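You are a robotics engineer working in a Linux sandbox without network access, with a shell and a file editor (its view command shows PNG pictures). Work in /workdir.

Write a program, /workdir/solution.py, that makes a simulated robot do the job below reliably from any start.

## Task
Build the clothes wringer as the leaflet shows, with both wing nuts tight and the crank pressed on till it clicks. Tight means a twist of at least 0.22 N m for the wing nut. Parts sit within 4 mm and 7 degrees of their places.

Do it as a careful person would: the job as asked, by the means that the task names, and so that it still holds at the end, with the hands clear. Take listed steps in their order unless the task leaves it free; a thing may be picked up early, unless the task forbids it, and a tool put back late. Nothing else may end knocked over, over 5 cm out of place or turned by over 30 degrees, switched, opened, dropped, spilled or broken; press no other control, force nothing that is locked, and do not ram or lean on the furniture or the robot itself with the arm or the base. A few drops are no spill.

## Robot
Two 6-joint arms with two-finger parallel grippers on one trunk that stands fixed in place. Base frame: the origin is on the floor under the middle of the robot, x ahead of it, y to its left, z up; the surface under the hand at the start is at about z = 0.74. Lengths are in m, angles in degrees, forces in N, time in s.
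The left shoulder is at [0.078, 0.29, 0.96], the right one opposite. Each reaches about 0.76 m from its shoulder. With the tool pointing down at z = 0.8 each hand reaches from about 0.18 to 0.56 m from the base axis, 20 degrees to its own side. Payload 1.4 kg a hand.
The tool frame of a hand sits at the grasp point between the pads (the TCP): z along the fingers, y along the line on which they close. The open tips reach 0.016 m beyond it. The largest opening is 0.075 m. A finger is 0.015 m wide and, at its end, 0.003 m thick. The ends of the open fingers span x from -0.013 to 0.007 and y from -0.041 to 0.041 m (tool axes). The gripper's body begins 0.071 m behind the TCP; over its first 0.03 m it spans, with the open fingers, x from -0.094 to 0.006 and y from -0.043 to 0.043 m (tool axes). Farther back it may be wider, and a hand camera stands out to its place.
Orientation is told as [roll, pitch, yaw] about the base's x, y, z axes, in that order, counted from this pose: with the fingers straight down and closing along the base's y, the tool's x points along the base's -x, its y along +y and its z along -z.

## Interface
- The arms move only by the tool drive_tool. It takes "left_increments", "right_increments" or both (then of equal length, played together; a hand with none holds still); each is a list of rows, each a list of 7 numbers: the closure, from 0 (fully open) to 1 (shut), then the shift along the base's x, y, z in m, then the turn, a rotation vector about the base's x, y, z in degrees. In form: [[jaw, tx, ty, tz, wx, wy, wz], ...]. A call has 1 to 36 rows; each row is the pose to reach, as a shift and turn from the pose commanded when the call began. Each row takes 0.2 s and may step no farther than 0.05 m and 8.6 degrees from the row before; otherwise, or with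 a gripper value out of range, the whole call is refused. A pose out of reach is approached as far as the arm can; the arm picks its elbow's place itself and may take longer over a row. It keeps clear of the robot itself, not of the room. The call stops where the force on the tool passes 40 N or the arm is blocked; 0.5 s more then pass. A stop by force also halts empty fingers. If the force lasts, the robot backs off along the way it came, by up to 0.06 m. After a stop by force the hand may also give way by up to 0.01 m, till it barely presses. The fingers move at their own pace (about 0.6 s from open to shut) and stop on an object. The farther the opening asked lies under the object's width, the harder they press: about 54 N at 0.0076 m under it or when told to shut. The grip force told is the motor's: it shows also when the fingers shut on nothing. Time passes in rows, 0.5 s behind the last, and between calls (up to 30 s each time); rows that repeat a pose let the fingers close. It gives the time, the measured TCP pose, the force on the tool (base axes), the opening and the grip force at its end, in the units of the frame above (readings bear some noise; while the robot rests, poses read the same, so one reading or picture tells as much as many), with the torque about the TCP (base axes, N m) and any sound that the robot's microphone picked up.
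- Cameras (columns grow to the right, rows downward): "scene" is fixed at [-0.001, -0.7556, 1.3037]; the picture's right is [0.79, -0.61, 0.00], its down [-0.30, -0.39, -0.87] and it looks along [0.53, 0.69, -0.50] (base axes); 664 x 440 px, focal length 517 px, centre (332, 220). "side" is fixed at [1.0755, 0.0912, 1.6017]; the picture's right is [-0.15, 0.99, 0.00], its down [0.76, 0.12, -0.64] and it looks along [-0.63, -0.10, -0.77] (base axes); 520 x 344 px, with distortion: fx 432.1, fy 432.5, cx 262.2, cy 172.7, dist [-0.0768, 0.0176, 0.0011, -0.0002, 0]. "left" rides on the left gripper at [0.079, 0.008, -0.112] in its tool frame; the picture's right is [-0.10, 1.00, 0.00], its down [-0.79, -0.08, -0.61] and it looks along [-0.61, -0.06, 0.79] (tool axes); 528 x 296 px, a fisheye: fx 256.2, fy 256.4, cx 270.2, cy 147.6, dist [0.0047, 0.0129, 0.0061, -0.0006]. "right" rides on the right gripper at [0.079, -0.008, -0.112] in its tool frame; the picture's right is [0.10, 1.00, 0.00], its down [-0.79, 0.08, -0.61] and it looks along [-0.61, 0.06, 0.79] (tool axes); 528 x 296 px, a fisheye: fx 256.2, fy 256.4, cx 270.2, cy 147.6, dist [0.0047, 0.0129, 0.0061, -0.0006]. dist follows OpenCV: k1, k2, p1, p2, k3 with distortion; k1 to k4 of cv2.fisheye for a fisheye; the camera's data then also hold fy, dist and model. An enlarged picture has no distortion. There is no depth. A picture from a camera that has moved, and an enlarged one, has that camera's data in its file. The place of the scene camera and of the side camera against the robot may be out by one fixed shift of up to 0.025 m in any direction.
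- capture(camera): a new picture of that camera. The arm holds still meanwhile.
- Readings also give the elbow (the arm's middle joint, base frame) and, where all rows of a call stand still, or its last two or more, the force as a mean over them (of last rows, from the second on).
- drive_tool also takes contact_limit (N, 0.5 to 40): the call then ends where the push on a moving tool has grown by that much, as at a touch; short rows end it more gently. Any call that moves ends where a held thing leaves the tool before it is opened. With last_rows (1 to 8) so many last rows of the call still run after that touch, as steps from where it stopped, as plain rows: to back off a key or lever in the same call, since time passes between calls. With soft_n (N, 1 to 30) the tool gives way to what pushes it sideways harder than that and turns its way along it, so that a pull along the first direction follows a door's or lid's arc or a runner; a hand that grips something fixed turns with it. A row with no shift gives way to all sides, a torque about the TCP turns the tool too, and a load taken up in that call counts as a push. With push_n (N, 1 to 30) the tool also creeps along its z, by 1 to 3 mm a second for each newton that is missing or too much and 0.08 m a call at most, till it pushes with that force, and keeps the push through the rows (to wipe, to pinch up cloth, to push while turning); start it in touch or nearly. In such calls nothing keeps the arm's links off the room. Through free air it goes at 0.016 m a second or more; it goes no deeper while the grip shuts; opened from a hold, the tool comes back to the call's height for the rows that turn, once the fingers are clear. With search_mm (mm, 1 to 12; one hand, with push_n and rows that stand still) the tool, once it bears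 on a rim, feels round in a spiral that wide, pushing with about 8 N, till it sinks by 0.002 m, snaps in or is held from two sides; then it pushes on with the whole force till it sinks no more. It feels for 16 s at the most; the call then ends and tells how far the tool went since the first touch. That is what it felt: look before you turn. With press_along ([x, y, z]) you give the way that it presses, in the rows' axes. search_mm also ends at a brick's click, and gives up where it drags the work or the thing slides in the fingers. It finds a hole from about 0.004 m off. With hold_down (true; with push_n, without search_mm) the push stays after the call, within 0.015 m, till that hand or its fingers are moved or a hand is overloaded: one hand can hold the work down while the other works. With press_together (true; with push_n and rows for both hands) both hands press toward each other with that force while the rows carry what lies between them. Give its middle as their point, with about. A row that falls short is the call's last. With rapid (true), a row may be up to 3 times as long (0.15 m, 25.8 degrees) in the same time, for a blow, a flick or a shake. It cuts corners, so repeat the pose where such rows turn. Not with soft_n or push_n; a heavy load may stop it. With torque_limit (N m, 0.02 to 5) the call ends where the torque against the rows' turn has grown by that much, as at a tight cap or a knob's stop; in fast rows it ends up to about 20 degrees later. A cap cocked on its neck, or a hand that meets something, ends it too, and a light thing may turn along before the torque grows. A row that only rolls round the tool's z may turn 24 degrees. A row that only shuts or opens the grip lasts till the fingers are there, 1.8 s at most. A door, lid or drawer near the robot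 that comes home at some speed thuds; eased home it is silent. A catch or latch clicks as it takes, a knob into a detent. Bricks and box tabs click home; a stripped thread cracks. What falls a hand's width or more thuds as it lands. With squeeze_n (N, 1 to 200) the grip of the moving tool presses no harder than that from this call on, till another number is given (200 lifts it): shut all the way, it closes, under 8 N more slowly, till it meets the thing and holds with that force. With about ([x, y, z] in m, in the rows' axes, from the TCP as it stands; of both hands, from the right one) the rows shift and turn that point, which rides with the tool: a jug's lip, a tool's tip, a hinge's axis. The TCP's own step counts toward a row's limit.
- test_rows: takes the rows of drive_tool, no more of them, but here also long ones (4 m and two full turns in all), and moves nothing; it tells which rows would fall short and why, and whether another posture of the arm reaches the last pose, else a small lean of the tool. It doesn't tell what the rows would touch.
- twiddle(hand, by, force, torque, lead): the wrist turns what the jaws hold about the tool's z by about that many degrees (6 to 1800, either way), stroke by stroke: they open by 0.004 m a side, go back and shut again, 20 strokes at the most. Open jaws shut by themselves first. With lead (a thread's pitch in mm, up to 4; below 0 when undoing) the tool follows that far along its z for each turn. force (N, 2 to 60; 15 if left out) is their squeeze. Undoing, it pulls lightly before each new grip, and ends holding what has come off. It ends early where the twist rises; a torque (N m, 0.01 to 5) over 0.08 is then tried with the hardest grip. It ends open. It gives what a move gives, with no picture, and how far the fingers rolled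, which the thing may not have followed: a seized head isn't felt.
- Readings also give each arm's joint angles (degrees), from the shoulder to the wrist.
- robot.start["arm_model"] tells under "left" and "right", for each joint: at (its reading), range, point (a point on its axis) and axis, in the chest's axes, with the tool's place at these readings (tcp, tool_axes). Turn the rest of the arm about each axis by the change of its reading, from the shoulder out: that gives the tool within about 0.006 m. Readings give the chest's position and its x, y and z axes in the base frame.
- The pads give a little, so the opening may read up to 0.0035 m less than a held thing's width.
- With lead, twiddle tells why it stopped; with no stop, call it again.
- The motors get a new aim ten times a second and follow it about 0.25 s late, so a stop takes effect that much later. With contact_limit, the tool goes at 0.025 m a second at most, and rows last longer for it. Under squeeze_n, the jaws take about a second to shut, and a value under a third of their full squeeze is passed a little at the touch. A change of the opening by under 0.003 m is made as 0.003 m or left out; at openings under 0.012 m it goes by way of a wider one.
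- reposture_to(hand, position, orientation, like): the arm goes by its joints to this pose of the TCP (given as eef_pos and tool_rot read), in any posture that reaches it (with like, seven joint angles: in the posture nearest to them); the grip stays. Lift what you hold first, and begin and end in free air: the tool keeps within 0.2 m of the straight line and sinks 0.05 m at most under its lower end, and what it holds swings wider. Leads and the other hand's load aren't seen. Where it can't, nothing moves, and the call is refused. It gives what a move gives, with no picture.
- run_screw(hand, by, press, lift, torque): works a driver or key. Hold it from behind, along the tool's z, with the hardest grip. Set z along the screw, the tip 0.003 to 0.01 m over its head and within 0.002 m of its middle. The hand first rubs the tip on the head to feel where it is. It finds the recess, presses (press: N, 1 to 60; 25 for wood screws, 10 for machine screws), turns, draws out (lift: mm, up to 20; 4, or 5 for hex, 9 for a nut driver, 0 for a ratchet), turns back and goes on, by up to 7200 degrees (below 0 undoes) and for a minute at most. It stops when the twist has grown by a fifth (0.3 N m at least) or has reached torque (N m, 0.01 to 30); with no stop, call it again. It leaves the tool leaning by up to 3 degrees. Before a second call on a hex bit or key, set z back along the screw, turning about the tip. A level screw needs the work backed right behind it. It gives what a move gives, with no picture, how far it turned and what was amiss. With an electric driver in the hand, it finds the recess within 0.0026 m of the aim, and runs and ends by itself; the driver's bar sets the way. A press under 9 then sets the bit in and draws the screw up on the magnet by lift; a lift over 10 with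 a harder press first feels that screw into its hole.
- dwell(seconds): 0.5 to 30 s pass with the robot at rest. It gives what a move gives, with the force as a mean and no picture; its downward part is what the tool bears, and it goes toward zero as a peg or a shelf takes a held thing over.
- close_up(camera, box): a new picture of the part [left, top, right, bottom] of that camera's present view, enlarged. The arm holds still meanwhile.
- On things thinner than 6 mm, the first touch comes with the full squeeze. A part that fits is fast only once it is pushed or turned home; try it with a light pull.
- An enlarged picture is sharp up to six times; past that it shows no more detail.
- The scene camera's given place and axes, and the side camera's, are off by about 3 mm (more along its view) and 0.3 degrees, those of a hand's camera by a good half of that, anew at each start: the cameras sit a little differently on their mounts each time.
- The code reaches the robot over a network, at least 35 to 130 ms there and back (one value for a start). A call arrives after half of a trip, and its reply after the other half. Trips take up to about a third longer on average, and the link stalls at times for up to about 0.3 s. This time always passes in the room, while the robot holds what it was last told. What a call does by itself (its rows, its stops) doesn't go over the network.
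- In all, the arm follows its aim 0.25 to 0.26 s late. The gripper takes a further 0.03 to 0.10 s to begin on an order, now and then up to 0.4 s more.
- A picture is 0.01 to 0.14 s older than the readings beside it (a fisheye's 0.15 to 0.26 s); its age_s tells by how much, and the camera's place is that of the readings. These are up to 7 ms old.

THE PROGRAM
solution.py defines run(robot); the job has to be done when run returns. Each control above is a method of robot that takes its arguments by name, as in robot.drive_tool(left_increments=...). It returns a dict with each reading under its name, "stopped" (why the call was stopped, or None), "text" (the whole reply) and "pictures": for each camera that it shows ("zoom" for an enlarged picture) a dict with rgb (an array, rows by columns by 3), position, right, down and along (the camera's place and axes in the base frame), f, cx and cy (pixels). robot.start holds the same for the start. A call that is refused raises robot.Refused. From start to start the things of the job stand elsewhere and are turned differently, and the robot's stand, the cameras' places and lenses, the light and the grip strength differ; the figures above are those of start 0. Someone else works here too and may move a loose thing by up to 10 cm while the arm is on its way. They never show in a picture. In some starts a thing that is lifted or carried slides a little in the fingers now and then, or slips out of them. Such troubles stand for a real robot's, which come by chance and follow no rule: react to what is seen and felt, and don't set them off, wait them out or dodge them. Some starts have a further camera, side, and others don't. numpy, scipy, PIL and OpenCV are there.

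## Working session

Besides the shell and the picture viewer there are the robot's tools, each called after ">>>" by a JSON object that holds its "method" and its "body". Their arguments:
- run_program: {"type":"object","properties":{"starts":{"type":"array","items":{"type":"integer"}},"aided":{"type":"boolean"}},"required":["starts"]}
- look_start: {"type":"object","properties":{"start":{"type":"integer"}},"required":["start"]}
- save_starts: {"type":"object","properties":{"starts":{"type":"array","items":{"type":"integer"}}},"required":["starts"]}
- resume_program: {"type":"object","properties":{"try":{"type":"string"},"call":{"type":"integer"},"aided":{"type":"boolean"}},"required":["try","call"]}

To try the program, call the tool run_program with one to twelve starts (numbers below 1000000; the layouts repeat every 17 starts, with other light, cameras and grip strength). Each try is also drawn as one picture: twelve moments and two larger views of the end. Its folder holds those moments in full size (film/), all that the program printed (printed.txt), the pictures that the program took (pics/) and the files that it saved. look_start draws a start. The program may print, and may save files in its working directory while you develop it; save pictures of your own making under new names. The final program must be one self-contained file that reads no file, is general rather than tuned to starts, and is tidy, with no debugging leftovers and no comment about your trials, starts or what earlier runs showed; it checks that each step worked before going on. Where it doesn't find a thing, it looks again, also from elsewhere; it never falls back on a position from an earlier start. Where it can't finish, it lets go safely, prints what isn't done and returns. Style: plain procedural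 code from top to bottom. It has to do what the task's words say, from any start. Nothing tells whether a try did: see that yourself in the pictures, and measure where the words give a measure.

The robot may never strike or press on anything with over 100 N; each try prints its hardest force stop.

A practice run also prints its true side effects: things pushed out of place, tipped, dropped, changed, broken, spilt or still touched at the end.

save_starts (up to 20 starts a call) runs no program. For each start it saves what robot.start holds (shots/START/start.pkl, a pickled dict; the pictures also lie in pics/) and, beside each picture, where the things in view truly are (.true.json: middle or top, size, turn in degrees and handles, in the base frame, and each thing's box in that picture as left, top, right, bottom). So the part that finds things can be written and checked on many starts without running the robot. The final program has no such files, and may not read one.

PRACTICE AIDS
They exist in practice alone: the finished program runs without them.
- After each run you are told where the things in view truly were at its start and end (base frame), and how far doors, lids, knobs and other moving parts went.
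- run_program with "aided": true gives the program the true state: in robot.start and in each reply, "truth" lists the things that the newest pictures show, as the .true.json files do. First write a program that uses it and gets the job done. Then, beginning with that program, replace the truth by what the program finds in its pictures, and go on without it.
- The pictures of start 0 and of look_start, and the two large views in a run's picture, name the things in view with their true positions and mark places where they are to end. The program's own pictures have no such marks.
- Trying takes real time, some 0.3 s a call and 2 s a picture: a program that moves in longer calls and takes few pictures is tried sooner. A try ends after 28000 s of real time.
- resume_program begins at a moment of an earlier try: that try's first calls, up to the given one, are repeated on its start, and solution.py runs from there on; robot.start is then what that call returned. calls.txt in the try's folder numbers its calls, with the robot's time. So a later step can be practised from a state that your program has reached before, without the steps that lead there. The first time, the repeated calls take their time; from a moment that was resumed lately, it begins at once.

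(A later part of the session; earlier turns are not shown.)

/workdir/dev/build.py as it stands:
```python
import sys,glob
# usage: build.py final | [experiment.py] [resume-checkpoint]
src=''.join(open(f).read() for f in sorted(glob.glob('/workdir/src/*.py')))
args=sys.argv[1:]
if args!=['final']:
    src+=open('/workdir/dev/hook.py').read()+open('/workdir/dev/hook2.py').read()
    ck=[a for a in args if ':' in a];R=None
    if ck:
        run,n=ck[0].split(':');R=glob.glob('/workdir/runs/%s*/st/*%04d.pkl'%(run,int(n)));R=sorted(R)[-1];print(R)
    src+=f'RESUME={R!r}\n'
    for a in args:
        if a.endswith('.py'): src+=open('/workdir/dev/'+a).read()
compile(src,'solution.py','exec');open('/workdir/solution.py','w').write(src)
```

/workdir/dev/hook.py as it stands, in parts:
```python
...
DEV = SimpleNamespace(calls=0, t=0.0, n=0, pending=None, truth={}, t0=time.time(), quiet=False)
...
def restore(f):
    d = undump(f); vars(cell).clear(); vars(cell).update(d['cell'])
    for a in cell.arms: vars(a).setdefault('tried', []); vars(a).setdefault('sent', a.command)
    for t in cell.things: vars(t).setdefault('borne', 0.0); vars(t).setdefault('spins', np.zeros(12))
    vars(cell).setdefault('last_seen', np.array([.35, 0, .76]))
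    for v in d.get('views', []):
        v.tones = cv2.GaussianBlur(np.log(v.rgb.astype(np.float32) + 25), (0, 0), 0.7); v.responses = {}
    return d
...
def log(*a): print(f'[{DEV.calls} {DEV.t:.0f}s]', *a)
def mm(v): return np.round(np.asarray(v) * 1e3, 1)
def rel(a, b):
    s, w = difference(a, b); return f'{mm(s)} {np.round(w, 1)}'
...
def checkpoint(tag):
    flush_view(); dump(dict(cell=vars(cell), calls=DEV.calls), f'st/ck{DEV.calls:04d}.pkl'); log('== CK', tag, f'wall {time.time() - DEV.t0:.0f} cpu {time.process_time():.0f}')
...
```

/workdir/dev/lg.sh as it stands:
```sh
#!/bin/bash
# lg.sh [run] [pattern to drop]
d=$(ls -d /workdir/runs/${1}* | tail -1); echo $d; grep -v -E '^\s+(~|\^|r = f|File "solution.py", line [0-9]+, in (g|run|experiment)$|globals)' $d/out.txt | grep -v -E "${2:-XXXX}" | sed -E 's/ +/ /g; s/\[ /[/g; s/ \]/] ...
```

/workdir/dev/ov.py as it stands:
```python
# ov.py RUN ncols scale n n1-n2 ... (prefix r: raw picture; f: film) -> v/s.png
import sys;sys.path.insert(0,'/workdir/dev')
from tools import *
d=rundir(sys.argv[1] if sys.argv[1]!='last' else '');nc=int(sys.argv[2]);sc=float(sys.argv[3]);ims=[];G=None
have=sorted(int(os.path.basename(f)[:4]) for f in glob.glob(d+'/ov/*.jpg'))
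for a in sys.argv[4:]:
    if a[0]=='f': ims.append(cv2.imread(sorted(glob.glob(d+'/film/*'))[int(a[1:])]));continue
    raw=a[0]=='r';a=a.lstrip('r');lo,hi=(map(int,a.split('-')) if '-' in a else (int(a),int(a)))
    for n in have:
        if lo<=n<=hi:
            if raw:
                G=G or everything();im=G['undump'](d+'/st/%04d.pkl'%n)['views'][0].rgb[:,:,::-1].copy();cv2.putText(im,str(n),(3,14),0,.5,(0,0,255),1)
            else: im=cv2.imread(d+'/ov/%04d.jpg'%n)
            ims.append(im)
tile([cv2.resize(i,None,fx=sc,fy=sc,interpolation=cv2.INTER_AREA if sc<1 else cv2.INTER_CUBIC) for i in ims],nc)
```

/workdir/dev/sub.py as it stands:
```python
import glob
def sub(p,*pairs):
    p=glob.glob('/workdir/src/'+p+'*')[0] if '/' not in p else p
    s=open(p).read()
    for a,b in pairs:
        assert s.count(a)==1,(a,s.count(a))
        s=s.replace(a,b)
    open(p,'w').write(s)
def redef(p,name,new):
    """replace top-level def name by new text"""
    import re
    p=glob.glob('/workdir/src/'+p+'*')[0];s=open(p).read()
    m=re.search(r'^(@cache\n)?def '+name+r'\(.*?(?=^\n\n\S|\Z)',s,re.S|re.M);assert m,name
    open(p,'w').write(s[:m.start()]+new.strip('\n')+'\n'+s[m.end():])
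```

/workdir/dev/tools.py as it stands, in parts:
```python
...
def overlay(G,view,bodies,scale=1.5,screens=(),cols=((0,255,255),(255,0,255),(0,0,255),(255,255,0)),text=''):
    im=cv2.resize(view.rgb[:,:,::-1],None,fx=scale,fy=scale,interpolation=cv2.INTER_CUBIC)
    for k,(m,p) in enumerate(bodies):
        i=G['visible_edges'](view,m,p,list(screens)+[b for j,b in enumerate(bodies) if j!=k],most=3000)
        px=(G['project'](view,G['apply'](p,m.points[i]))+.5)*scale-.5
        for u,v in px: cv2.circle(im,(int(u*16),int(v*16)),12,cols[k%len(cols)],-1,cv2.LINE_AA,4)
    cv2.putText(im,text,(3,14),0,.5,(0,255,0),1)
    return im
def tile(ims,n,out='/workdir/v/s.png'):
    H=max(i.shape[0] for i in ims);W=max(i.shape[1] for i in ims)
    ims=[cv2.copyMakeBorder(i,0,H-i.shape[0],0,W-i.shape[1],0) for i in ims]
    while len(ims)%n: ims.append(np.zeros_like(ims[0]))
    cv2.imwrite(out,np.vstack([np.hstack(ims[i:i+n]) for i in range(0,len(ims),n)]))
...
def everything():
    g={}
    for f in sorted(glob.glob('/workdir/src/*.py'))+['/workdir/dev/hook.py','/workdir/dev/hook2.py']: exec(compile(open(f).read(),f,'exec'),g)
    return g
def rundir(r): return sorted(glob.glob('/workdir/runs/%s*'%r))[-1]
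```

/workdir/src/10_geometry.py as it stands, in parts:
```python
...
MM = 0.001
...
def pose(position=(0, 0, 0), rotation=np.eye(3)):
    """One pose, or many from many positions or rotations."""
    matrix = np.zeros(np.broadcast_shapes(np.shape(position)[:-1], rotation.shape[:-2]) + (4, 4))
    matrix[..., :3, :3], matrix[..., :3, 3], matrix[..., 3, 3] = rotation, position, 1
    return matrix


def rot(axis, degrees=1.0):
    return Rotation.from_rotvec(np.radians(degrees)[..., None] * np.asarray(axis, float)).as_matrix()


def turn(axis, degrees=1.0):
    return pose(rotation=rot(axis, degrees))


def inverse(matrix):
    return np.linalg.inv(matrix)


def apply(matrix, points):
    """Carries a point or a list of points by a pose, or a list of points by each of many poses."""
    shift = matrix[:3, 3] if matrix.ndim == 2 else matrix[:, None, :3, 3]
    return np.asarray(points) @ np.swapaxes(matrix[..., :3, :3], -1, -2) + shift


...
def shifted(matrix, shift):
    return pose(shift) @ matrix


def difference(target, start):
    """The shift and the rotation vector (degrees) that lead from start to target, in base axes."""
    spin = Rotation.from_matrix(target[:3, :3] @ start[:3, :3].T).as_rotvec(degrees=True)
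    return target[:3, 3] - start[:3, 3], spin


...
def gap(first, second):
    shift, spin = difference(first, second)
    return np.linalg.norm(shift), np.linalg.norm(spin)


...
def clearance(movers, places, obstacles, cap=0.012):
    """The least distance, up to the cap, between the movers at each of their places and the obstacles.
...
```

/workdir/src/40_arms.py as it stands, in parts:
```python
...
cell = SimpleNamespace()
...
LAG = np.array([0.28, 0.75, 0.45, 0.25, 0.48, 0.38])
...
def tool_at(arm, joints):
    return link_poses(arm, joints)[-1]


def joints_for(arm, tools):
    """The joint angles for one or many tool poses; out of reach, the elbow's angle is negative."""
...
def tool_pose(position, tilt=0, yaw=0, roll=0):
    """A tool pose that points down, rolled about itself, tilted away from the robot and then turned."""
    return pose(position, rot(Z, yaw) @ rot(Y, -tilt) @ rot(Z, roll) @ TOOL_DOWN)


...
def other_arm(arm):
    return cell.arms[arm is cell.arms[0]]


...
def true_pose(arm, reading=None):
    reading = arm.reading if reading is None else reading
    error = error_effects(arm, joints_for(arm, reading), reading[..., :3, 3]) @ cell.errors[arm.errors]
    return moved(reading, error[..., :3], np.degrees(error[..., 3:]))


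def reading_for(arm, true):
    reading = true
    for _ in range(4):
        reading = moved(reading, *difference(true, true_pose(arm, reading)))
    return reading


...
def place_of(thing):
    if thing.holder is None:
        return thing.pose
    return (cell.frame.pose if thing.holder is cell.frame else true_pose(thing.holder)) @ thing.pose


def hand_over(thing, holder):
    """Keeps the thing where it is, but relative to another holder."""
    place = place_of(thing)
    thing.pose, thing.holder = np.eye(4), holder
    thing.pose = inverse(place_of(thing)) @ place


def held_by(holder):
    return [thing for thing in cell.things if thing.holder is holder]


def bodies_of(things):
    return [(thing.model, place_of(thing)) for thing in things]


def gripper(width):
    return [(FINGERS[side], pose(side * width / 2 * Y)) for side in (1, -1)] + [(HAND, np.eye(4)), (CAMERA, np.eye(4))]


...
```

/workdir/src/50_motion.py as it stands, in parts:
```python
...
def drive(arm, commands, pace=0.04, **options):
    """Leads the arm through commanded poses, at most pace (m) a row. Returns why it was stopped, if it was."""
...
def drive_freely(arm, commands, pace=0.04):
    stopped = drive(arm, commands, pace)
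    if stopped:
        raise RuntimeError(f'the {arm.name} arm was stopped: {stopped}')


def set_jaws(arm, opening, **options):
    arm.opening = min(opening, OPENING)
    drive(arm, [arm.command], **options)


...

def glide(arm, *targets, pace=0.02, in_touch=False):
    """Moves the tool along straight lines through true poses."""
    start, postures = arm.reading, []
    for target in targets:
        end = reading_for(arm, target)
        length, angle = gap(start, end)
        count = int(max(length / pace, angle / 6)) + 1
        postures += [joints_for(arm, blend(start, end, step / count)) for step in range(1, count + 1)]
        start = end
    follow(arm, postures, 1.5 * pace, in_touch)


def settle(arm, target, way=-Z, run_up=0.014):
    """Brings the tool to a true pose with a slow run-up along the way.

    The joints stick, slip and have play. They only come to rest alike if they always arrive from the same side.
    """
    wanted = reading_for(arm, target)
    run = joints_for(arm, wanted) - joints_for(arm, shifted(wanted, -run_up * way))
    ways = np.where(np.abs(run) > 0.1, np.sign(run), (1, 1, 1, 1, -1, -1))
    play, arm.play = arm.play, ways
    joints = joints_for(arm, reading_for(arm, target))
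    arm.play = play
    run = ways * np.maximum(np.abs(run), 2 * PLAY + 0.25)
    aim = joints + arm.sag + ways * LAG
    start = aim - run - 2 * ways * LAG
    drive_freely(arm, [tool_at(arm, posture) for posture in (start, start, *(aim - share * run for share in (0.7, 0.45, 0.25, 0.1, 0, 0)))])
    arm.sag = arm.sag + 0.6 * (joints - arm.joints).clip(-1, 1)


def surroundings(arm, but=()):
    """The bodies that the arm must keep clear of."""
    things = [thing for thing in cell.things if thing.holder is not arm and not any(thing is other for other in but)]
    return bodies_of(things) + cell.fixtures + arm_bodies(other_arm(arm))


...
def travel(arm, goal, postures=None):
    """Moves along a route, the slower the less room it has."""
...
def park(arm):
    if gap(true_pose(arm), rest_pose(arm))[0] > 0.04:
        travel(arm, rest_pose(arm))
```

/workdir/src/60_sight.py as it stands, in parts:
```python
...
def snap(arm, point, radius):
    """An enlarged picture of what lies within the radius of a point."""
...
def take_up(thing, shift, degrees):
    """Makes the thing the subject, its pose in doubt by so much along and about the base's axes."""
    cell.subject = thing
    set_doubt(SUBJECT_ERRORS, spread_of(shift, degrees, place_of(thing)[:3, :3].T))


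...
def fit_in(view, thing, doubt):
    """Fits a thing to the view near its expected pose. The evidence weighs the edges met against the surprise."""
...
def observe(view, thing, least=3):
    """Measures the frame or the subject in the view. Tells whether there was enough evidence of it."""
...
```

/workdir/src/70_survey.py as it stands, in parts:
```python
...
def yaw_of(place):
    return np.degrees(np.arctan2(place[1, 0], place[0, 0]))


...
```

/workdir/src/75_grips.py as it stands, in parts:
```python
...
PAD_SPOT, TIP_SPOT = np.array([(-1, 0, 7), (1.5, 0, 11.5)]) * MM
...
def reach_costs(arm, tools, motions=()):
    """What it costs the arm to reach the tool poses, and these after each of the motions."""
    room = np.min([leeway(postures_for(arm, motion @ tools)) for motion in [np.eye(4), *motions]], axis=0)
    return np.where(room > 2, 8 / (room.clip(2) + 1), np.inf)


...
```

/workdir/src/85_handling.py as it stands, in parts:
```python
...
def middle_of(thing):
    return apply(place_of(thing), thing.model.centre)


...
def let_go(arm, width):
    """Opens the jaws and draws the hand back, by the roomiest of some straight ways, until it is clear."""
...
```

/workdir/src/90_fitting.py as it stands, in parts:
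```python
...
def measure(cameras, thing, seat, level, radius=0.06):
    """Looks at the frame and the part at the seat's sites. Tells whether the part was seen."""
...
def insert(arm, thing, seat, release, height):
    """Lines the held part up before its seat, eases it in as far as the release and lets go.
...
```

View /workdir/v/s.png

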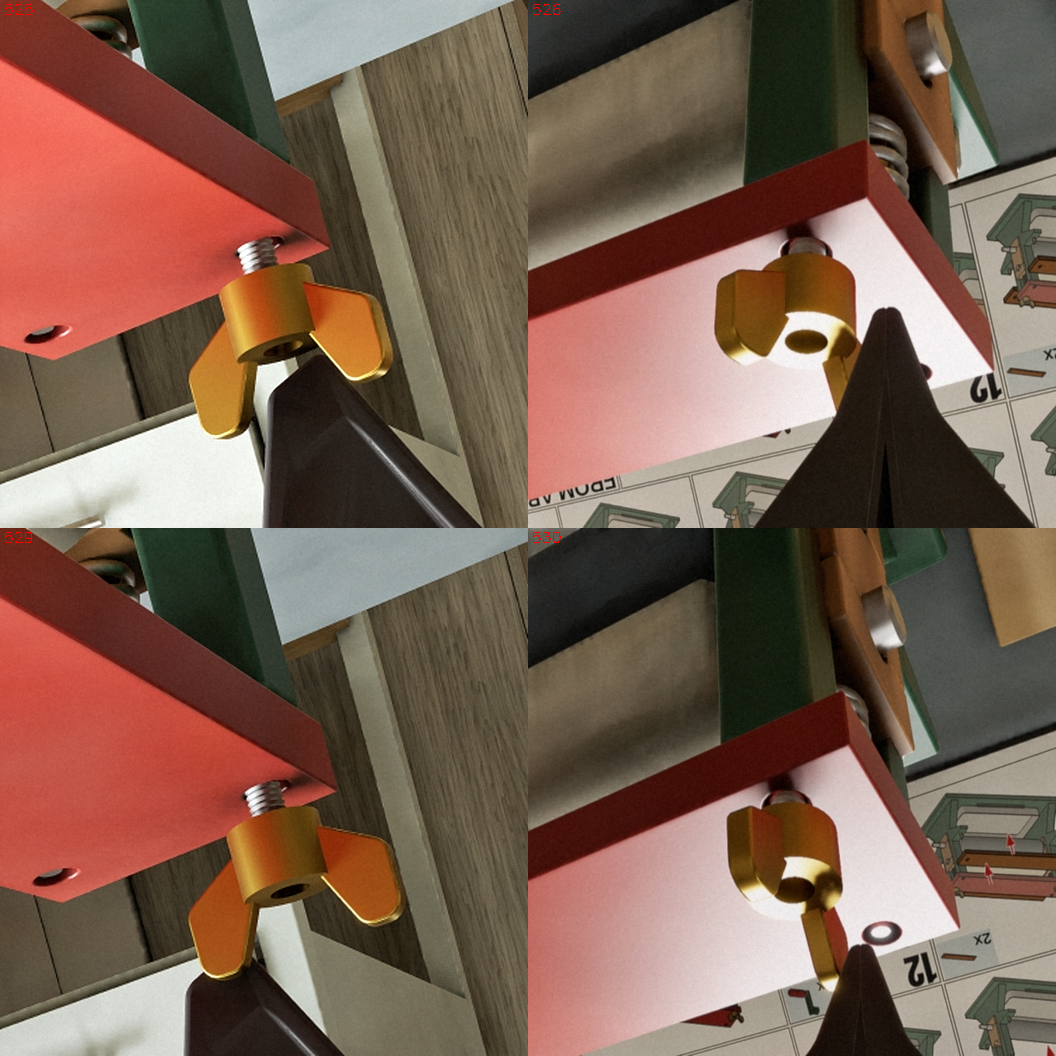

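```bash
cd /workdir
cat > src/92_nuts.py <<'E'


# ---------------------------------------------------------------- the wing nuts
# The studs are out of reach for an upright hand, so a leaning hand swings about them. In its quarter turns
# it holds the nut by the wings' ends and by the hub by turns.

PITCH = MM
SWING_OPENING = 0.052


def swing_pose(nut, tilt, heading):
    """The tool's pose for holding a nut on its stud, for one heading of the hand or many."""
    rotation = rot(Z, heading) @ tool_pose(0 * Z, tilt)[:3, :3]
    return pose(place_of(nut)[:3, 3] + 15 * MM * Z - rotation @ PAD_SPOT, rotation)


def swing_range(arm, nut):
    """The tilt at which the hand has room to swing about the nut, and its least and greatest heading."""
    headings, options = np.arange(-120, 121, 5), []
    for tilt in range(25, 76, 5):
        tools = swing_pose(nut, tilt, headings)
        free = (reach_costs(arm, tools, [pose(0.03 * Z), pose(-0.006 * Z)]) < 1.5)
        free &= clearance(gripper(SWING_OPENING)[2:], tools, surroundings(arm), 0.02) > 0.015
        bounds = np.flatnonzero(np.diff(np.r_[0, free, 0])).reshape(-1, 2)
        options += [(min(headings[last - 1] - headings[first], 125) - tilt / 5, tilt, headings[first], headings[last - 1]) for first, last in bounds]
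    if not options:
        raise RuntimeError('the wing nut is out of reach')
    _, tilt, low, high = max(options)
    return tilt, max(low, (low + high) / 2 - 52), high


def swing(arm, nut, tilt, start, end, step=7.4):
    glide(arm, *swing_pose(nut, tilt, np.linspace(start, end, int(abs(end - start) / step) + 2)), in_touch=True)
E
cat > dev/x6.py <<'E'
def experiment(robot):
    seat=cell.seats[12];arm=cell.arms[0];nut=held_by(arm)[0];seat.part=None
    hand_over(nut,cell.frame);let_go(arm,nut.width);park(other_arm(arm))
    set_jaws(arm,SWING_OPENING)
    tilt,low,high=swing_range(arm,nut);log(tilt,low,high)
    def start(): return low+10+(yaw_of(place_of(nut))-low-10)%90
    travel(arm,shifted(swing_pose(nut,tilt,start()),.03*Z));take_up(nut,.001,3);measure([arm],nut,seat,.006,.04)
    glide(arm,swing_pose(nut,tilt,start()),pace=.007);total=0
    for k in range(30):
        take_up(nut,.0003,(.3,.3,5));measure([arm],nut,seat,.004,.045)
        level=nut.pose[2,3]-.197;h=start()
        log('level',mm(level),'start',round(h,1),'off',rel(true_pose(arm),swing_pose(nut,tilt,h)),'total',round(total))
        if level<.0013: break
        set_jaws(arm,0);w=arm.width
        swing(arm,nut,tilt,h,low)
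        lag=difference(true_pose(arm),swing_pose(nut,tilt,low))[1][2];total+=h-low-lag
        log('   w',mm(w),mm(arm.width),'lag',round(lag,1),arm.force,arm.torque)
        nut.pose=shifted(nut.pose@turn(Z,low+lag-h),(low+lag-h)/360*PITCH*Z)
        set_jaws(arm,SWING_OPENING)
        swing(arm,nut,tilt,low,start())
    checkpoint('near')
E
python3 dev/build.py x6.py 026:515
```

```text
/workdir/runs/026_start0/st/ck0515.pkl
```

>>> {"method": "resume_program", "body": {"try": "026_start0", "call": 515}}

```text
start 0: the program ran to its end; ended at 1193 s after 129 calls; force stops 0; side effects: none; picture: runs/029_start0/film.png
truly, at the start (base frame, m): wringer frame middle [0.555, 0.01, 0.843], turned -90.0 degrees; drip pan middle [0.555, -0.227, 0.759], turned 0.0 degrees; bottom bearing middle [0.428, 0.01, 0.758], turned 2.0 degrees; tall bearing middle [0.423, 0.156, 0.77], turned -90.0 degrees; pinned bearing middle [0.423, 0.098, 0.764], turned -90.0 degrees; coil spring middle [0.357, 0.084, 0.763], turned -55.0 degrees; feed board middle [0.495, 0.385, 0.761], turned 0.0 degrees; bottom bearing middle [0.334, 0.04, 0.758], turned -77.0 degrees; tall bearing middle [0.401, -0.138, 0.77], turned -56.0 degrees; pinned bearing middle [0.423, -0.078, 0.764], turned -90.0 degrees; coil spring middle [0.321, -0.039, 0.755], turned 87.0 degrees; feed board middle [0.495, -0.418, 0.761], turned 0.0 degrees; grey roller middle [0.493, 0.226, 0.77], turned -90.0 degrees; cream roller middle [0.495, 0.306, 0.77], turned -90.0 degrees; red bridge middle [0.537, -0.35, 0.762], turned -1.0 degrees; wing nut middle [0.36, 0.151, 0.756], turned -177.0 degrees
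truly, at the end (base frame, m): wringer frame middle [0.546, 0.034, 0.843], turned -87.0 degrees; drip pan middle [0.545, 0.034, 0.764], turned 93.0 degrees; bottom bearing middle [0.54, 0.159, 0.82], turned 93.0 degrees; tall bearing middle [0.539, 0.159, 0.853], turned -87.0 degrees; pinned bearing middle [0.54, 0.159, 0.891], turned -87.0 degrees; coil spring middle [0.54, 0.16, 0.909], turned 24.0 degrees; feed board middle [0.495, 0.385, 0.761], turned 0.0 degrees; bottom bearing middle [0.553, -0.091, 0.82], turned -87.0 degrees; tall bearing middle [0.552, -0.091, 0.853], turned -87.0 degrees; pinned bearing middle [0.552, -0.091, 0.891], turned -87.0 degrees; coil spring middle [0.552, -0.091, 0.909], turned -17.0 degrees; feed board middle [0.495, -0.418, 0.761], turned 0.0 degrees; grey roller middle [0.546, 0.022, 0.83], turned -177.0 degrees; cream roller middle [0.545, 0.036, 0.875], turned -177.0 degrees; red bridge middle [0.546, 0.034, 0.931], turned 93.0 degrees; wing nut middle [0.363, 0.151, 0.755], turned -177.0 degrees
```

```bash
cd /workdir; dev/lg.sh "" " fit | M "
```

```text
/workdir/runs/029_start0
[520 822s] 35 -69.5 45
[524 830s] level 6.6 start 12.3 off [0. 0.3 -3.2] [0. 0.3 -0.3] total 0
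[526 838s] w 14.3 14.3 lag 0.2 [-2.2 -1.3 -1.5] [-0.05 0.04 0.06]
[529 845s] level 6.4 start 20.7 off [0.8 1.8 1.3] [0.2 -0.4 -0.1] total 82
[531 853s] w 34.7 34.7 lag 0.5 [-1.9 -1.3 -1.4] [-0.03 0.07 0.05]
[534 860s] level 6.1 start 21.3 off [0.8 1.9 0.5] [-0. -0.5 -0.3] total 171
[536 868s] w 14.3 14.3 lag 0.0 [-3.2 0.4 -1.1] [-0.01 0.07 0.06]
[539 876s] level 5.8 start 20.5 off [1.1 2.2 1.2] [0.1 -0.4 -0.1] total 262
[541 884s] w 34.7 34.7 lag 0.7 [-2.2 -0.6 -1.4] [-0.09 0.21 0.06]
[544 891s] level 5.6 start 21.5 off [1.5 0.8 0.6] [0.1 -0.5 -0.5] total 351
[546 899s] w 14.3 14.3 lag 0.0 [-3.2 -0.4 -0.1] [0. -0.01 0.08]
[549 906s] level 5.2 start 20.4 off [0.9 2.3 -0.1] [0.1 -0.4 0.1] total 442
[551 914s] w 34.7 34.7 lag 0.6 [-1.2 -0.2 0.2] [-0.08 0.04 0.05]
[554 922s] level 5.0 start 21.6 off [0.7 1.6 0.8] [0.1 -0.5 -0.5] total 532
[556 930s] w 14.3 14.3 lag 0.1 [-4.5 -0.9 -1.1] [0.02 -0.04 0.06]
[559 937s] level 4.7 start 20.8 off [1.4 0.6 1.6] [0.1 -0.6 -0.] total 623
[561 945s] w 34.7 34.7 lag 0.6 [-2. 0. 0.3] [-0.07 0.2 0.07]
[564 953s] level 4.5 start 21.2 off [1.6 0.9 1.4] [0.1 -0.7 -0.1] total 712
[566 960s] w 14.3 14.3 lag 0.1 [-3.7 -0.3 0.2] [0.02 -0.06 0.05]
[569 968s] level 4.3 start 20.5 off [0.5 2. 1.2] [-0.1 -0.6 -0.1] total 803
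[571 976s] w 34.7 34.7 lag 0.4 [-2.5 -1.4 0.] [-0.07 0.22 0.07]
[574 983s] level 4.0 start 20.9 off [0.1 2.1 0.9] [-0. -0.4 -0.1] total 893
[576 991s] w 14.3 14.3 lag 0.3 [-3.6 0. -0.6] [0.01 -0.03 0.07]
[579 998s] level 3.8 start 21.0 off [0.4 2.8 0.9] [0.1 -0.8 -0.2] total 983
[581 1006s] w 34.7 34.7 lag 0.6 [-1.8 -0.8 -0.6] [-0.02 0.18 0.08]
[584 1014s] level 3.5 start 20.6 off [0.7 1.6 1.2] [-0. -0.3 0.4] total 1072
[586 1021s] w 14.3 14.3 lag -0.1 [-2.8 -0.5 0.] [0.02 -0.01 0.11]
[589 1029s] level 3.2 start 20.8 off [1.8 0.6 1.2] [0.1 -0.4 -0.3] total 1163
[591 1037s] w 34.7 34.7 lag 0.3 [-3.1 -0.1 -1.2] [-0.06 0.08 0.02]
[594 1044s] level 3.1 start 20.2 off [0.3 1.3 1.1] [0. -0.6 0.5] total 1253
[596 1052s] w 14.3 13.3 lag 0.3 [-3.1 -0.2 -1.7] [0.01 -0.02 0.05]
[599 1060s] level 2.8 start -51.5 off [-0.7 -3.8 1.] [-0.4 -0.4 71.9] total 1342
[601 1065s] w 33.8 13.3 lag 0.4 [-2.4 -0.4 0.2] [-0.02 0.09 0.08]
[604 1072s] level 2.7 start -1.2 off [1. 0.1 1.2] [0. -0.4 22.3] total 1360
[606 1080s] w 13.3 13.3 lag -0.1 [-2.9 -0.9 -1.6] [0.03 -0.01 0.05]
[609 1087s] level 2.6 start 20.4 off [0.3 2.4 2.2] [0.1 -0.4 -0.1] total 1428
[611 1095s] w 13.3 2.8 lag 0.2 [-2.6 0.1 -0.4] [0.03 -0.05 0.07]
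[614 1103s] level 2.3 start 21.7 off [1.3 1.7 1.] [-0.1 -0.6 -1.] total 1518
[616 1111s] w 34.7 34.7 lag 0.0 [2.1 -0.5 -0.3] [-0.07 0.11 0.07]
[619 1118s] level 2.0 start 21.1 off [1.3 1.4 1.4] [0.1 -0.5 -0.6] total 1609
[621 1126s] w 14.3 14.3 lag -0.0 [-1.1 0. 0.2] [-0.01 0. 0.02]
[624 1134s] level 1.8 start 21.5 off [0.7 1.6 1.6] [0.1 -0.4 -1.1] total 1700
[626 1142s] w 34.7 34.7 lag 0.4 [-2.2 -0.4 -2.4] [-0.08 0.12 0.]
[629 1149s] level 1.6 start 21.0 off [0.4 1. 1.5] [0. -0.4 -0.3] total 1790
[631 1157s] w 14.3 13.3 lag 0.2 [0.1 -0.2 0.4] [0.1 0.04 0.05]
[634 1164s] level 1.3 start -51.2 off [-0.3 -3.9 1.1] [-0.2 -0.5 71.8] total 1880
[636 1170s] w 33.8 13.3 lag -0.1 [0.3 -1.3 -0.2] [0. 0.05 -0.01]
[639 1178s] level 1.3 start -2.6 off [-0.1 -0.2 1.] [0.1 -0.5 22.9] total 1899
[641 1185s] w 13.3 13.3 lag -0.3 [-3.6 -0.9 -1.1] [0.01 -0.04 0.04]
[644 1192s] level 1.1 start 20.2 off [0.4 0.5 1.5] [0.1 -0.6 -0.1] total 1966
[644 1192s] == CK near wall 657 cpu 14
[644 1192s] END wall 657 cpu 14
```

```bash
cd /workdir; python3 - <<'E'
import sys;sys.path.insert(0,'dev')
from sub import *
redef('50','follow','''
def leading(arm, postures):
    """Commands that lead each joint by its sag and by the lag that its friction gives, and the joints' last ways."""
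    ways = np.zeros(6)
    last, commands = arm.joints, []
    lead = joints_for(arm, arm.command) - arm.joints
    for joints in postures:
        moving = np.abs(joints - last) > 0.15
        ways, last = np.where(moving, np.sign(joints - last), ways), np.where(moving, joints, last)
        commands.append(tool_at(arm, joints + np.where(ways == 0, lead, arm.sag + ways * LAG)))
    return commands, ways


def follow(arm, postures, pace=0.04):
    """Moves through joint postures in free air."""
    commands, ways = leading(arm, postures)
    drive_freely(arm, commands + commands[-1:], pace)
    if gap(arm.reading, tool_at(arm, postures[-1]))[0] > 0.02:
        drive(arm, [arm.reading])
        raise RuntimeError(f'the {arm.name} arm fell short of its goal')
    arm.sag = arm.sag + 0.6 * np.abs(ways) * (postures[-1] - arm.joints).clip(-1, 1)
''')
sub('50',("def glide(arm, *targets, pace=0.02, in_touch=False):","def glide(arm, *targets, pace=0.02):"),
("    follow(arm, postures, 1.5 * pace, in_touch)","    follow(arm, postures, 1.5 * pace)"),
("def settle(",'''def work(arm, targets, pace=0.04, **options):
    """Moves the tool through true poses while it is in touch with something. Returns why it was stopped, if it was."""
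    return drive(arm, leading(arm, [joints_for(arm, reading_for(arm, target)) for target in targets])[0], pace, **options)


def settle('''))
redef('92','swing','''
def swing(arm, nut, tilt, start, end, step=7, **options):
    return work(arm, swing_pose(nut, tilt, np.linspace(start, end, int(abs(end - start) / step) + 2))[1:], **options)
''')
sub('92',("15 * MM * Z - rotation","14 * MM * Z - rotation"))
E
cat > dev/x6.py <<'E'
def experiment(robot):
    seat=cell.seats[12];arm=cell.arms[0];nut=cell.subject;seat.part=None
    tilt,low,high=swing_range(arm,nut);log(tilt,low,high)
    def start(): return low+20+(yaw_of(place_of(nut))-low-20)%90
    def heading(): return low+difference(true_pose(arm),swing_pose(nut,tilt,low))[1][2]
    for k in range(9):
        take_up(nut,.0003,(.3,.3,8));measure([arm],nut,seat,.004,.045)
        level=nut.pose[2,3]-.197;h=start()
        if abs(h-heading())>5: swing(arm,nut,tilt,heading(),h)
        log('level',mm(level),'start',round(h,1),'off',rel(true_pose(arm),swing_pose(nut,tilt,h)))
        set_jaws(arm,0);w=arm.width
        st=swing(arm,nut,tilt,h,low,2.6,torque_limit=.2);e=heading()
        log('   w',mm(w),mm(arm.width),'end',round(e,1),arm.force,arm.torque)
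        nut.pose=shifted(nut.pose@turn(Z,e-h),(e-h)/360*PITCH*Z)
        if st: log(DEV.reply['text']);break
        set_jaws(arm,SWING_OPENING)
        swing(arm,nut,tilt,low,start())
    checkpoint('tight')
    for k in range(1,12):
        work(arm,[swing_pose(nut,tilt,e-2*k)]*3);log(k*2,'turned',round(e-heading(),1),mm(arm.width),arm.force,arm.torque)
        if k%3==0: take_up(nut,.0003,(.3,.3,8));measure([arm],nut,seat,.004,.045);log(round(yaw_of(place_of(nut)),1),round(yaw_of(cell.frame.pose),1))
        if arm.torque[2]>1.3: break
    checkpoint('over')
E
python3 dev/build.py x6.py 029:644
```

```text
/workdir/runs/029_start0/st/ck0644.pkl
```

>>> {"method": "resume_program", "body": {"try": "029_start0", "call": 644}}

```text
start 0: the program ran to its end; ended at 1212 s after 17 calls; force stops 0; side effects: wr nut1 is still touched; picture: runs/030_start0/film.png
truly, at the start (base frame, m): wringer frame middle [0.555, 0.01, 0.843], turned -90.0 degrees; drip pan middle [0.555, -0.227, 0.759], turned 0.0 degrees; bottom bearing middle [0.428, 0.01, 0.758], turned 2.0 degrees; tall bearing middle [0.423, 0.156, 0.77], turned -90.0 degrees; pinned bearing middle [0.423, 0.098, 0.764], turned -90.0 degrees; coil spring middle [0.357, 0.084, 0.763], turned -55.0 degrees; feed board middle [0.495, 0.385, 0.761], turned 0.0 degrees; bottom bearing middle [0.334, 0.04, 0.758], turned -77.0 degrees; tall bearing middle [0.401, -0.138, 0.77], turned -56.0 degrees; pinned bearing middle [0.423, -0.078, 0.764], turned -90.0 degrees; coil spring middle [0.321, -0.039, 0.755], turned 87.0 degrees; feed board middle [0.495, -0.418, 0.761], turned 0.0 degrees; grey roller middle [0.493, 0.226, 0.77], turned -90.0 degrees; cream roller middle [0.495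, 0.306, 0.77], turned -90.0 degrees; red bridge middle [0.537, -0.35, 0.762], turned -1.0 degrees; wing nut middle [0.36, 0.151, 0.756], turned -177.0 degrees
truly, at the end (base frame, m): wringer frame middle [0.546, 0.034, 0.843], turned -87.0 degrees; drip pan middle [0.545, 0.034, 0.764], turned 93.0 degrees; bottom bearing middle [0.54, 0.159, 0.82], turned 93.0 degrees; tall bearing middle [0.539, 0.159, 0.853], turned -87.0 degrees; pinned bearing middle [0.539, 0.159, 0.891], turned -87.0 degrees; coil spring middle [0.54, 0.16, 0.909], turned 24.0 degrees; feed board middle [0.495, 0.385, 0.761], turned 0.0 degrees; bottom bearing middle [0.552, -0.091, 0.82], turned -87.0 degrees; tall bearing middle [0.552, -0.091, 0.853], turned -87.0 degrees; pinned bearing middle [0.552, -0.091, 0.891], turned -87.0 degrees; coil spring middle [0.552, -0.091, 0.909], turned -17.0 degrees; feed board middle [0.495, -0.418, 0.761], turned 0.0 degrees; grey roller middle [0.546, 0.022, 0.83], turned -177.0 degrees; cream roller middle [0.545, 0.037, 0.875], turned -177.0 degrees; red bridge middle [0.546, 0.034, 0.931], turned 93.0 degrees; wing nut middle [0.363, 0.151, 0.755], turned -177.0 degrees
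```

```bash
cd /workdir; dev/lg.sh "" " fit | M "
```

```text
/workdir/runs/030_start0
[644 0s] 30 -69.5 45
[645 0s] level 1.1 start 20.2 off [-0. 0.3 2.1] [1.8 -5.3 -0.1]
[647 1196s] STOPPED stopped in row 3 (left hand): the held thing left the tool; the commanded pose is now the measured one
[647 1196s] w 33.5 2.8 end 14.9 [-0.7 -0.6 1.1] [0.02 0. 0.01]
[647 1196s] time_s: 1196.5
left_eef_pos: [0.5087, 0.1553, 0.9656]
left_tool_rot: [-3.3, -29.3, 16.5]
left_wrist_force: [-0.7, -0.6, 1.1]
left_torque: [0.02, 0.0, 0.01]
left_gripper_width: 0.0028
left_finger_force: 53.8
left_joint angles: [20.0, 28.5, 0.0, 73.8, 51.6, 104.1, 32.4]
left_elbow: [0.197, 0.2499, 1.1921]
right_eef_pos: [0.2665, -0.4189, 1.0495]
right_tool_rot: [2.1, -19.4, -28.2]
right_wrist_force: [0.1, 0.6, -1.1]
right_torque: [-0.03, -0.01, -0.01]
right_gripper_width: 0.075
right_finger_force: 0.1
right_joint angles: [-31.6, -13.4, 0.0, 100.1, 74.0, 86.8, -3.2]
right_elbow: [0.025, -0.278, 1.2168]
left joints allow a turn about the tool's z of: [150.0, -80.0]
chest position: [-0.0, -0.0, 0.9601]
chest axes: [[1.0, 0.0, 0.0], [0.0, 1.0, 0.0], [0.0, 0.0, 1.0]]
stopped in row 3 (left hand): the held thing left the tool; the commanded pose is now the measured one
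[647 1196s] == CK tight wall 566 cpu 2
[648 1198s] 2 turned 2.2 2.8 [-3.6 -1.1 4.4] [0.08 -0.07 0.06]
[649 1199s] 4 turned 4.2 2.8 [-1.5 -1.3 6.1] [0.12 0.01 0.06]
[650 1200s] 6 turned 6.2 2.8 [-1.1 -1.7 6.6] [0.09 -0.01 0.07]
[651 1200s] -169.3 3.5
[652 1202s] 8 turned 8.3 2.8 [1.6 -2.2 3.4] [0.1 0.02 0.08]
[653 1203s] 10 turned 10.1 2.8 [-0.5 -1. 6.6] [0.09 0.02 0.08]
[654 1205s] 12 turned 12.0 2.8 [-0.3 -1.8 7.1] [0.12 0. 0.09]
[655 1205s] -175.2 3.5
[656 1206s] 14 turned 14.2 2.8 [1.8 -1.7 3.3] [0.08 0.08 0.04]
[657 1208s] 16 turned 15.9 2.8 [-2. 0.2 5.4] [0.07 -0.01 0.09]
[658 1209s] 18 turned 18.0 2.8 [-1.6 -1.1 5.5] [0.08 -0.02 0.05]
[659 1209s] 178.4 3.5
[660 1211s] 20 turned 20.1 2.8 [-2.1 -0.5 4.9] [0.07 -0.06 0.09]
[661 1212s] 22 turned 22.2 2.8 [-0.1 -0.2 7.5] [0.1 0.03 0.08]
[661 1212s] == CK over wall 614 cpu 4
[661 1212s] END wall 614 cpu 4
```

```bash
cd /workdir; python3 dev/ov.py 029 4 .75 589 594 599 604 629 634 639 644; grep -E "^\[(589|594|599|644) " runs/029_start0/out.txt
```

```text
[589 1029s]  fit l frame 0.85 n98 x1 e42 [ 0.   0.  -0.4] [-0.1 -0.  -0.1]
[589 1029s]  fit l wing nut 0.68 n159 x0 e42 [-0.3 -0.   0. ] [0.3 0.1 0.7]
[589 1029s]  M l  L4 [-20.6 126.  200.2] [ 0.1 -0.7 -2.7] v [0.4]  F 
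[589 1029s] level 3.2 start 20.8 off [1.8 0.6 1.2] [ 0.1 -0.4 -0.3] total 1163
[594 1044s]  fit l frame 0.86 n86 x0 e38 [0.4 0.  0.4] [-0. -0.  0.]
[594 1044s]  fit l wing nut 0.69 n145 x1 e39 [0.3 0.  0.2] [ 0.1  0.4 -0.6]
[594 1044s]  M l  L4 [-20.5 126.  200.1] [ 0.1 -0.6 -3.3] v [0.5]  F 
[594 1044s] level 3.1 start 20.2 off [0.3 1.3 1.1] [ 0.  -0.6  0.5] total 1253
[599 1060s]  fit l frame 0.85 n98 x0 e42 [ 0.1  0.2 -0.1] [-0.1 -0.1 -0. ]
[599 1060s]  fit l wing nut 0.71 n162 x13 e43 [-0.1 -0.2  0. ] [ 0.2  0.1 18.5]
[599 1060s]  M l  L4 [-20.5 126.1 199.8] [ 0.3 -0.5 -4.9] v [0.4]  F 
[599 1060s] level 2.8 start -51.5 off [-0.7 -3.8  1. ] [-0.4 -0.4 71.9] total 1342
[644 1192s]  fit l frame 0.85 n99 x0 e43 [ 0.1  0.1 -0.2] [-0. -0.  0.]
[644 1192s]  fit l wing nut 0.34 n129 x2 e-11 [-0.1 -0.2 -0.3] [ 0.1 -0.1  6.1]
[644 1192s]  fit l wing nut 0.35 n116 x8 e-11 BOLD [-1.4  4.7  9.1] [-10.3  19.4  -8. ]
[644 1192s]  M l UNSEEN L4 [-20.8 126.  198.1] [ 0.1 -0.5 -3.2] v [0.5]  F 
[644 1192s] level 1.1 start 20.2 off [0.4 0.5 1.5] [ 0.1 -0.6 -0.1] total 1966
[644 1192s] == CK near wall 657 cpu 14
[644 1192s] END wall 657 cpu 14
```

View /workdir/v/s.png

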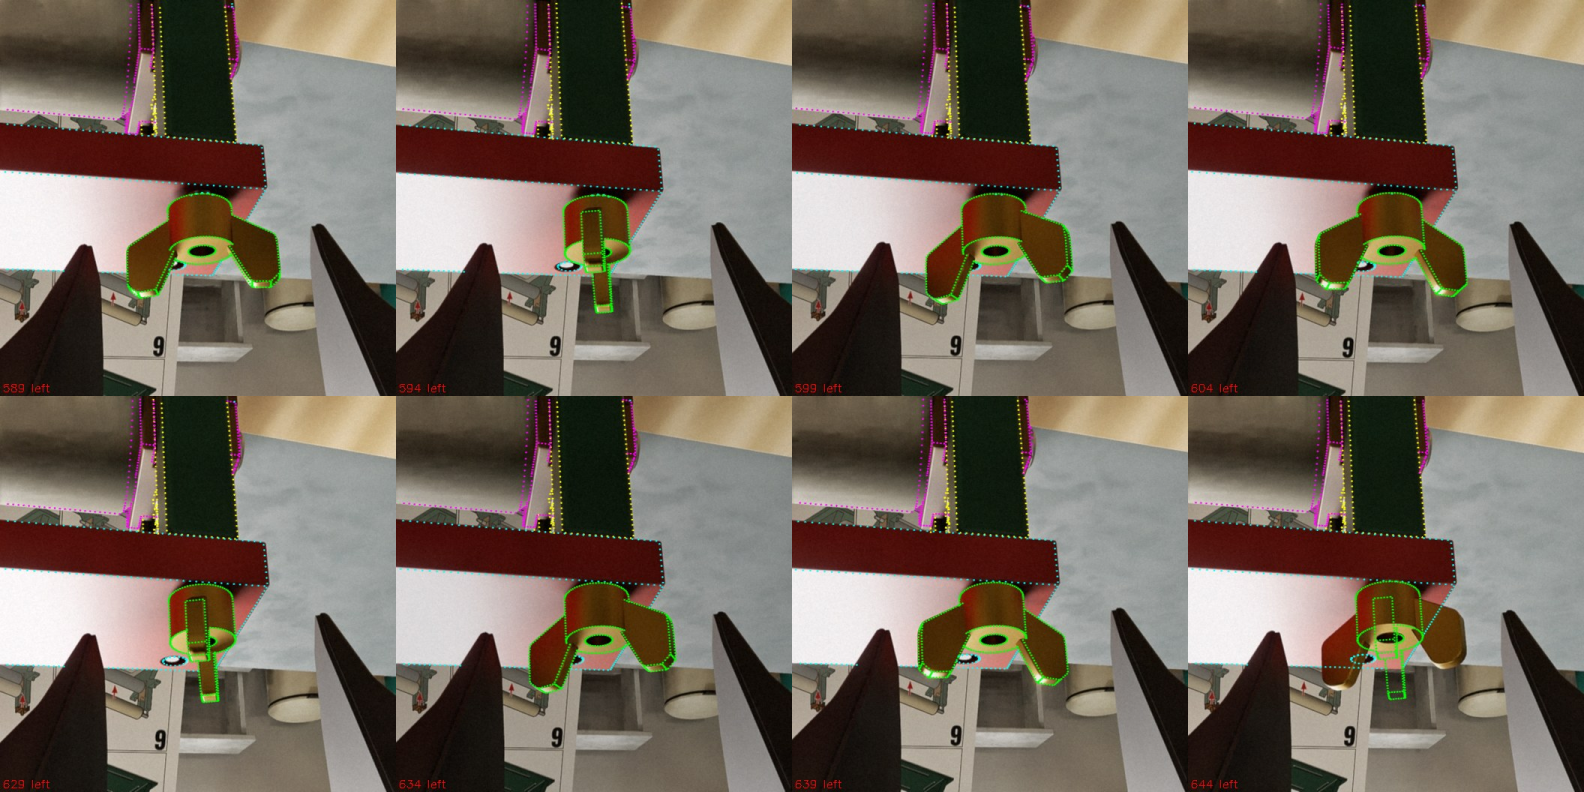

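```bash
cd /workdir; cat > dev/t20.py <<'E'
import sys;sys.path.insert(0,'/workdir/dev')
from tools import *
g=everything();globals().update(g)
ims=[]
for r,n in (('029',594),('027',526),('028',529)):
    v=restore(rundir(r)+'/st/%04d.pkl'%n)['views'][0];v.screens=[]
    arm=cell.arms[0];T=true_pose(arm)
    B=[(m,T@o) for m,o in gripper(arm.width)[:2]]+bodies_of([cell.subject])
    print(arm.width,mm(apply(inverse(place_of(cell.subject)),apply(T,[(.0065,0,.016),(-.0003,0,.016)]))))
    ims.append(overlay(g,v,B,1))
tile(ims,3)
E
python3 dev/t20.py
```

```text
0.0518 [[-0.2 -1.   4.7]
 [-5.8 -1.   8.6]]
0.0 [[ 2.9 14.   7.3]
 [ 8.3 10.9 10.1]]
0.0 [[13.1  7.3 12. ]
 [19.2  7.3 14.9]]
```

View /workdir/v/s.png

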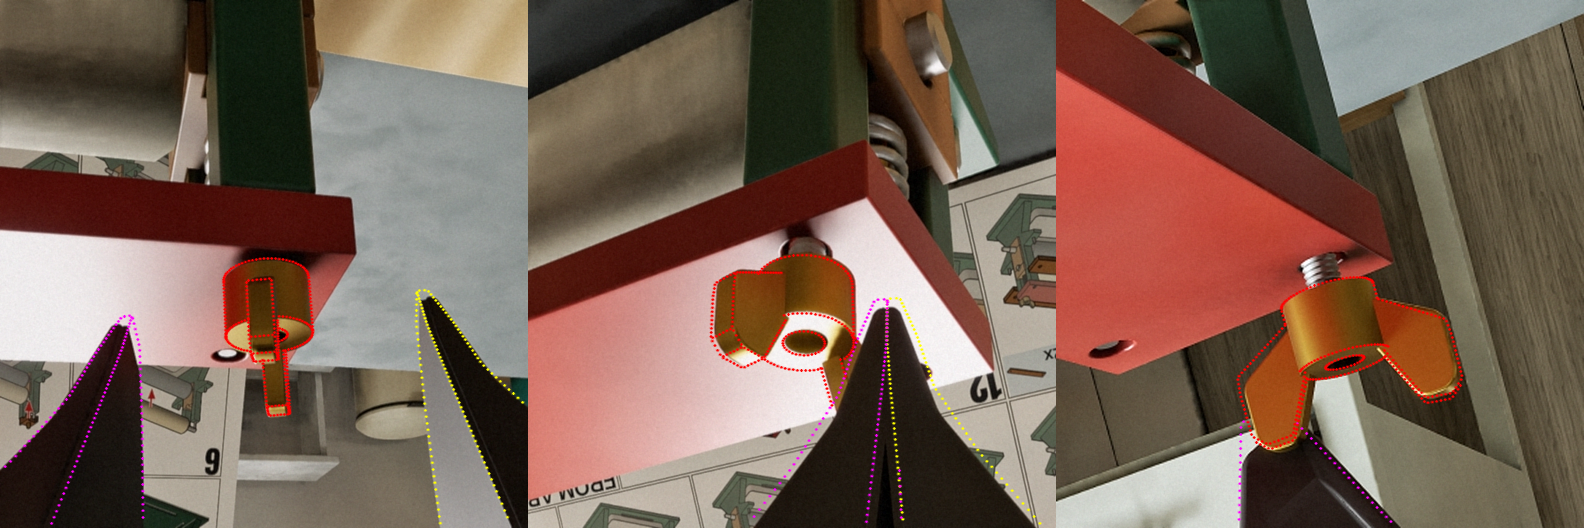

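```bash
cd /workdir; python3 - <<'E'
import sys;sys.path.insert(0,'dev')
from sub import *
sub('92',("14 * MM * Z - rotation","12.5 * MM * Z - rotation"))
open('src/92_nuts.py','a').write('''

def look_at_nut(arm, nut):
    """Measures a nut on its stud, however its wings stand. Tells whether it is there."""
    def evidence(yaw):
        nut.pose = expected @ turn(Z, yaw)
        take_up(nut, 0.4 * MM, (0.5, 0.5, 10))
        return fit_in(view, nut, cell.doubt).evidence

    view, expected = snap(arm, middle_of(nut), 0.045), nut.pose
    observe(view, cell.frame, 6)
    evidence(max(range(-90, 90, 30), key=evidence))
    return observe(view, nut)
''')
s=open('dev/x6.py').read()
s=s.replace("take_up(nut,.0003,(.3,.3,8));measure([arm],nut,seat,.004,.045)","log(look_at_nut(arm,nut))")
s=s.replace("if abs(h-heading())>5: swing(arm,nut,tilt,heading(),h)","if abs(h-heading())>5 or k==0: swing(arm,nut,tilt,heading(),h)")
s=s.replace("if st: log(DEV.reply['text']);break","if st and 'left the tool' not in st: break")
open('dev/x6.py','w').write(s)
E
python3 dev/build.py x6.py 029:644
```

```text
/workdir/runs/029_start0/st/ck0644.pkl
```

>>> {"method": "resume_program", "body": {"try": "029_start0", "call": 644}}

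```text
start 0: the program ran to its end; ended at 1227 s after 23 calls; force stops 0; side effects: wr nut1 is still touched; picture: runs/031_start0/film.png
truly, at the start (base frame, m): wringer frame middle [0.555, 0.01, 0.843], turned -90.0 degrees; drip pan middle [0.555, -0.227, 0.759], turned 0.0 degrees; bottom bearing middle [0.428, 0.01, 0.758], turned 2.0 degrees; tall bearing middle [0.423, 0.156, 0.77], turned -90.0 degrees; pinned bearing middle [0.423, 0.098, 0.764], turned -90.0 degrees; coil spring middle [0.357, 0.084, 0.763], turned -55.0 degrees; feed board middle [0.495, 0.385, 0.761], turned 0.0 degrees; bottom bearing middle [0.334, 0.04, 0.758], turned -77.0 degrees; tall bearing middle [0.401, -0.138, 0.77], turned -56.0 degrees; pinned bearing middle [0.423, -0.078, 0.764], turned -90.0 degrees; coil spring middle [0.321, -0.039, 0.755], turned 87.0 degrees; feed board middle [0.495, -0.418, 0.761], turned 0.0 degrees; grey roller middle [0.493, 0.226, 0.77], turned -90.0 degrees; cream roller middle [0.495, 0.306, 0.77], turned -90.0 degrees; red bridge middle [0.537, -0.35, 0.762], turned -1.0 degrees; wing nut middle [0.36, 0.151, 0.756], turned -177.0 degrees
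truly, at the end (base frame, m): wringer frame middle [0.546, 0.034, 0.843], turned -87.0 degrees; drip pan middle [0.545, 0.034, 0.764], turned 93.0 degrees; bottom bearing middle [0.54, 0.159, 0.82], turned 93.0 degrees; tall bearing middle [0.539, 0.159, 0.853], turned -87.0 degrees; pinned bearing middle [0.54, 0.159, 0.891], turned -87.0 degrees; coil spring middle [0.54, 0.16, 0.909], turned 24.0 degrees; feed board middle [0.495, 0.385, 0.761], turned 0.0 degrees; bottom bearing middle [0.553, -0.091, 0.82], turned -87.0 degrees; tall bearing middle [0.552, -0.091, 0.853], turned -87.0 degrees; pinned bearing middle [0.552, -0.091, 0.891], turned -87.0 degrees; coil spring middle [0.552, -0.091, 0.909], turned -17.0 degrees; feed board middle [0.495, -0.418, 0.761], turned 0.0 degrees; grey roller middle [0.546, 0.022, 0.83], turned -177.0 degrees; cream roller middle [0.545, 0.037, 0.875], turned -177.0 degrees; red bridge middle [0.546, 0.034, 0.931], turned 93.0 degrees; wing nut middle [0.363, 0.151, 0.755], turned -177.0 degrees
```

```bash
cd /workdir; dev/lg.sh "" " fit | M "
```

```text
/workdir/runs/031_start0
[644 0s] 30 -69.5 45
[645 0s] True
[646 1197s] level 1.0 start -49.2 off [-0.9 -2.1 1.6] [0.1 -0.3 -0.2]
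[648 1201s] w 14.3 14.3 end -68.7 [-2.8 -0.8 -0.2] [0. 0.05 0.15]
[651 1206s] True
[651 1206s] level 1.0 start 22.5 off [0.7 1.4 0.9] [-0.1 -0.5 -1.3]
[653 1210s] STOPPED stopped in row 3 (left hand): the torque grew by the amount asked; the commanded pose is now the measured one
[653 1210s] w 35.0 35.0 end 17.4 [-2.5 0.9 -1.4] [0.36 0.11 -0.07]
[653 1210s] == CK tight wall 28 cpu 4
[654 1211s] 2 turned 0.8 35.0 [-2.2 0.1 0.1] [0. -0.13 0.16]
[655 1212s] 4 turned 2.3 35.0 [2.5 -1.5 0.8] [0.03 -0.07 0.25]
[656 1214s] 6 turned 4.2 35.0 [2.8 -1.7 1.3] [-0.02 -0.07 0.27]
[657 1214s] True
[657 1214s] 104.7 3.5
[658 1216s] 8 turned 5.8 35.0 [2.7 -1.6 1.3] [-0.09 -0.06 0.29]
[659 1217s] 10 turned 7.7 35.0 [1.4 -1.3 0.3] [-0.1 -0.04 0.29]
[660 1219s] 12 turned 9.8 35.0 [0.7 -1.3 -0.5] [-0.02 -0.05 0.31]
[661 1219s] True
[661 1219s] 99.9 3.5
[662 1221s] 14 turned 11.7 35.0 [3.6 -2.5 -0.4] [-0.02 -0.05 0.32]
[663 1222s] 16 turned 13.4 35.0 [3.2 -1.8 1.7] [-0.1 0. 0.37]
[664 1224s] 18 turned 15.5 35.0 [2.4 -1.8 0.8] [0.02 -0.01 0.34]
[665 1224s] True
[665 1224s] 95.6 3.5
[666 1226s] 20 turned 17.2 35.0 [2.7 -2.5 1.1] [-0.01 0. 0.39]
[667 1227s] 22 turned 19.0 35.0 [2.5 -2. 1.7] [-0.07 0.07 0.42]
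[667 1227s] == CK over wall 86 cpu 8
[667 1227s] END wall 86 cpu 8
```

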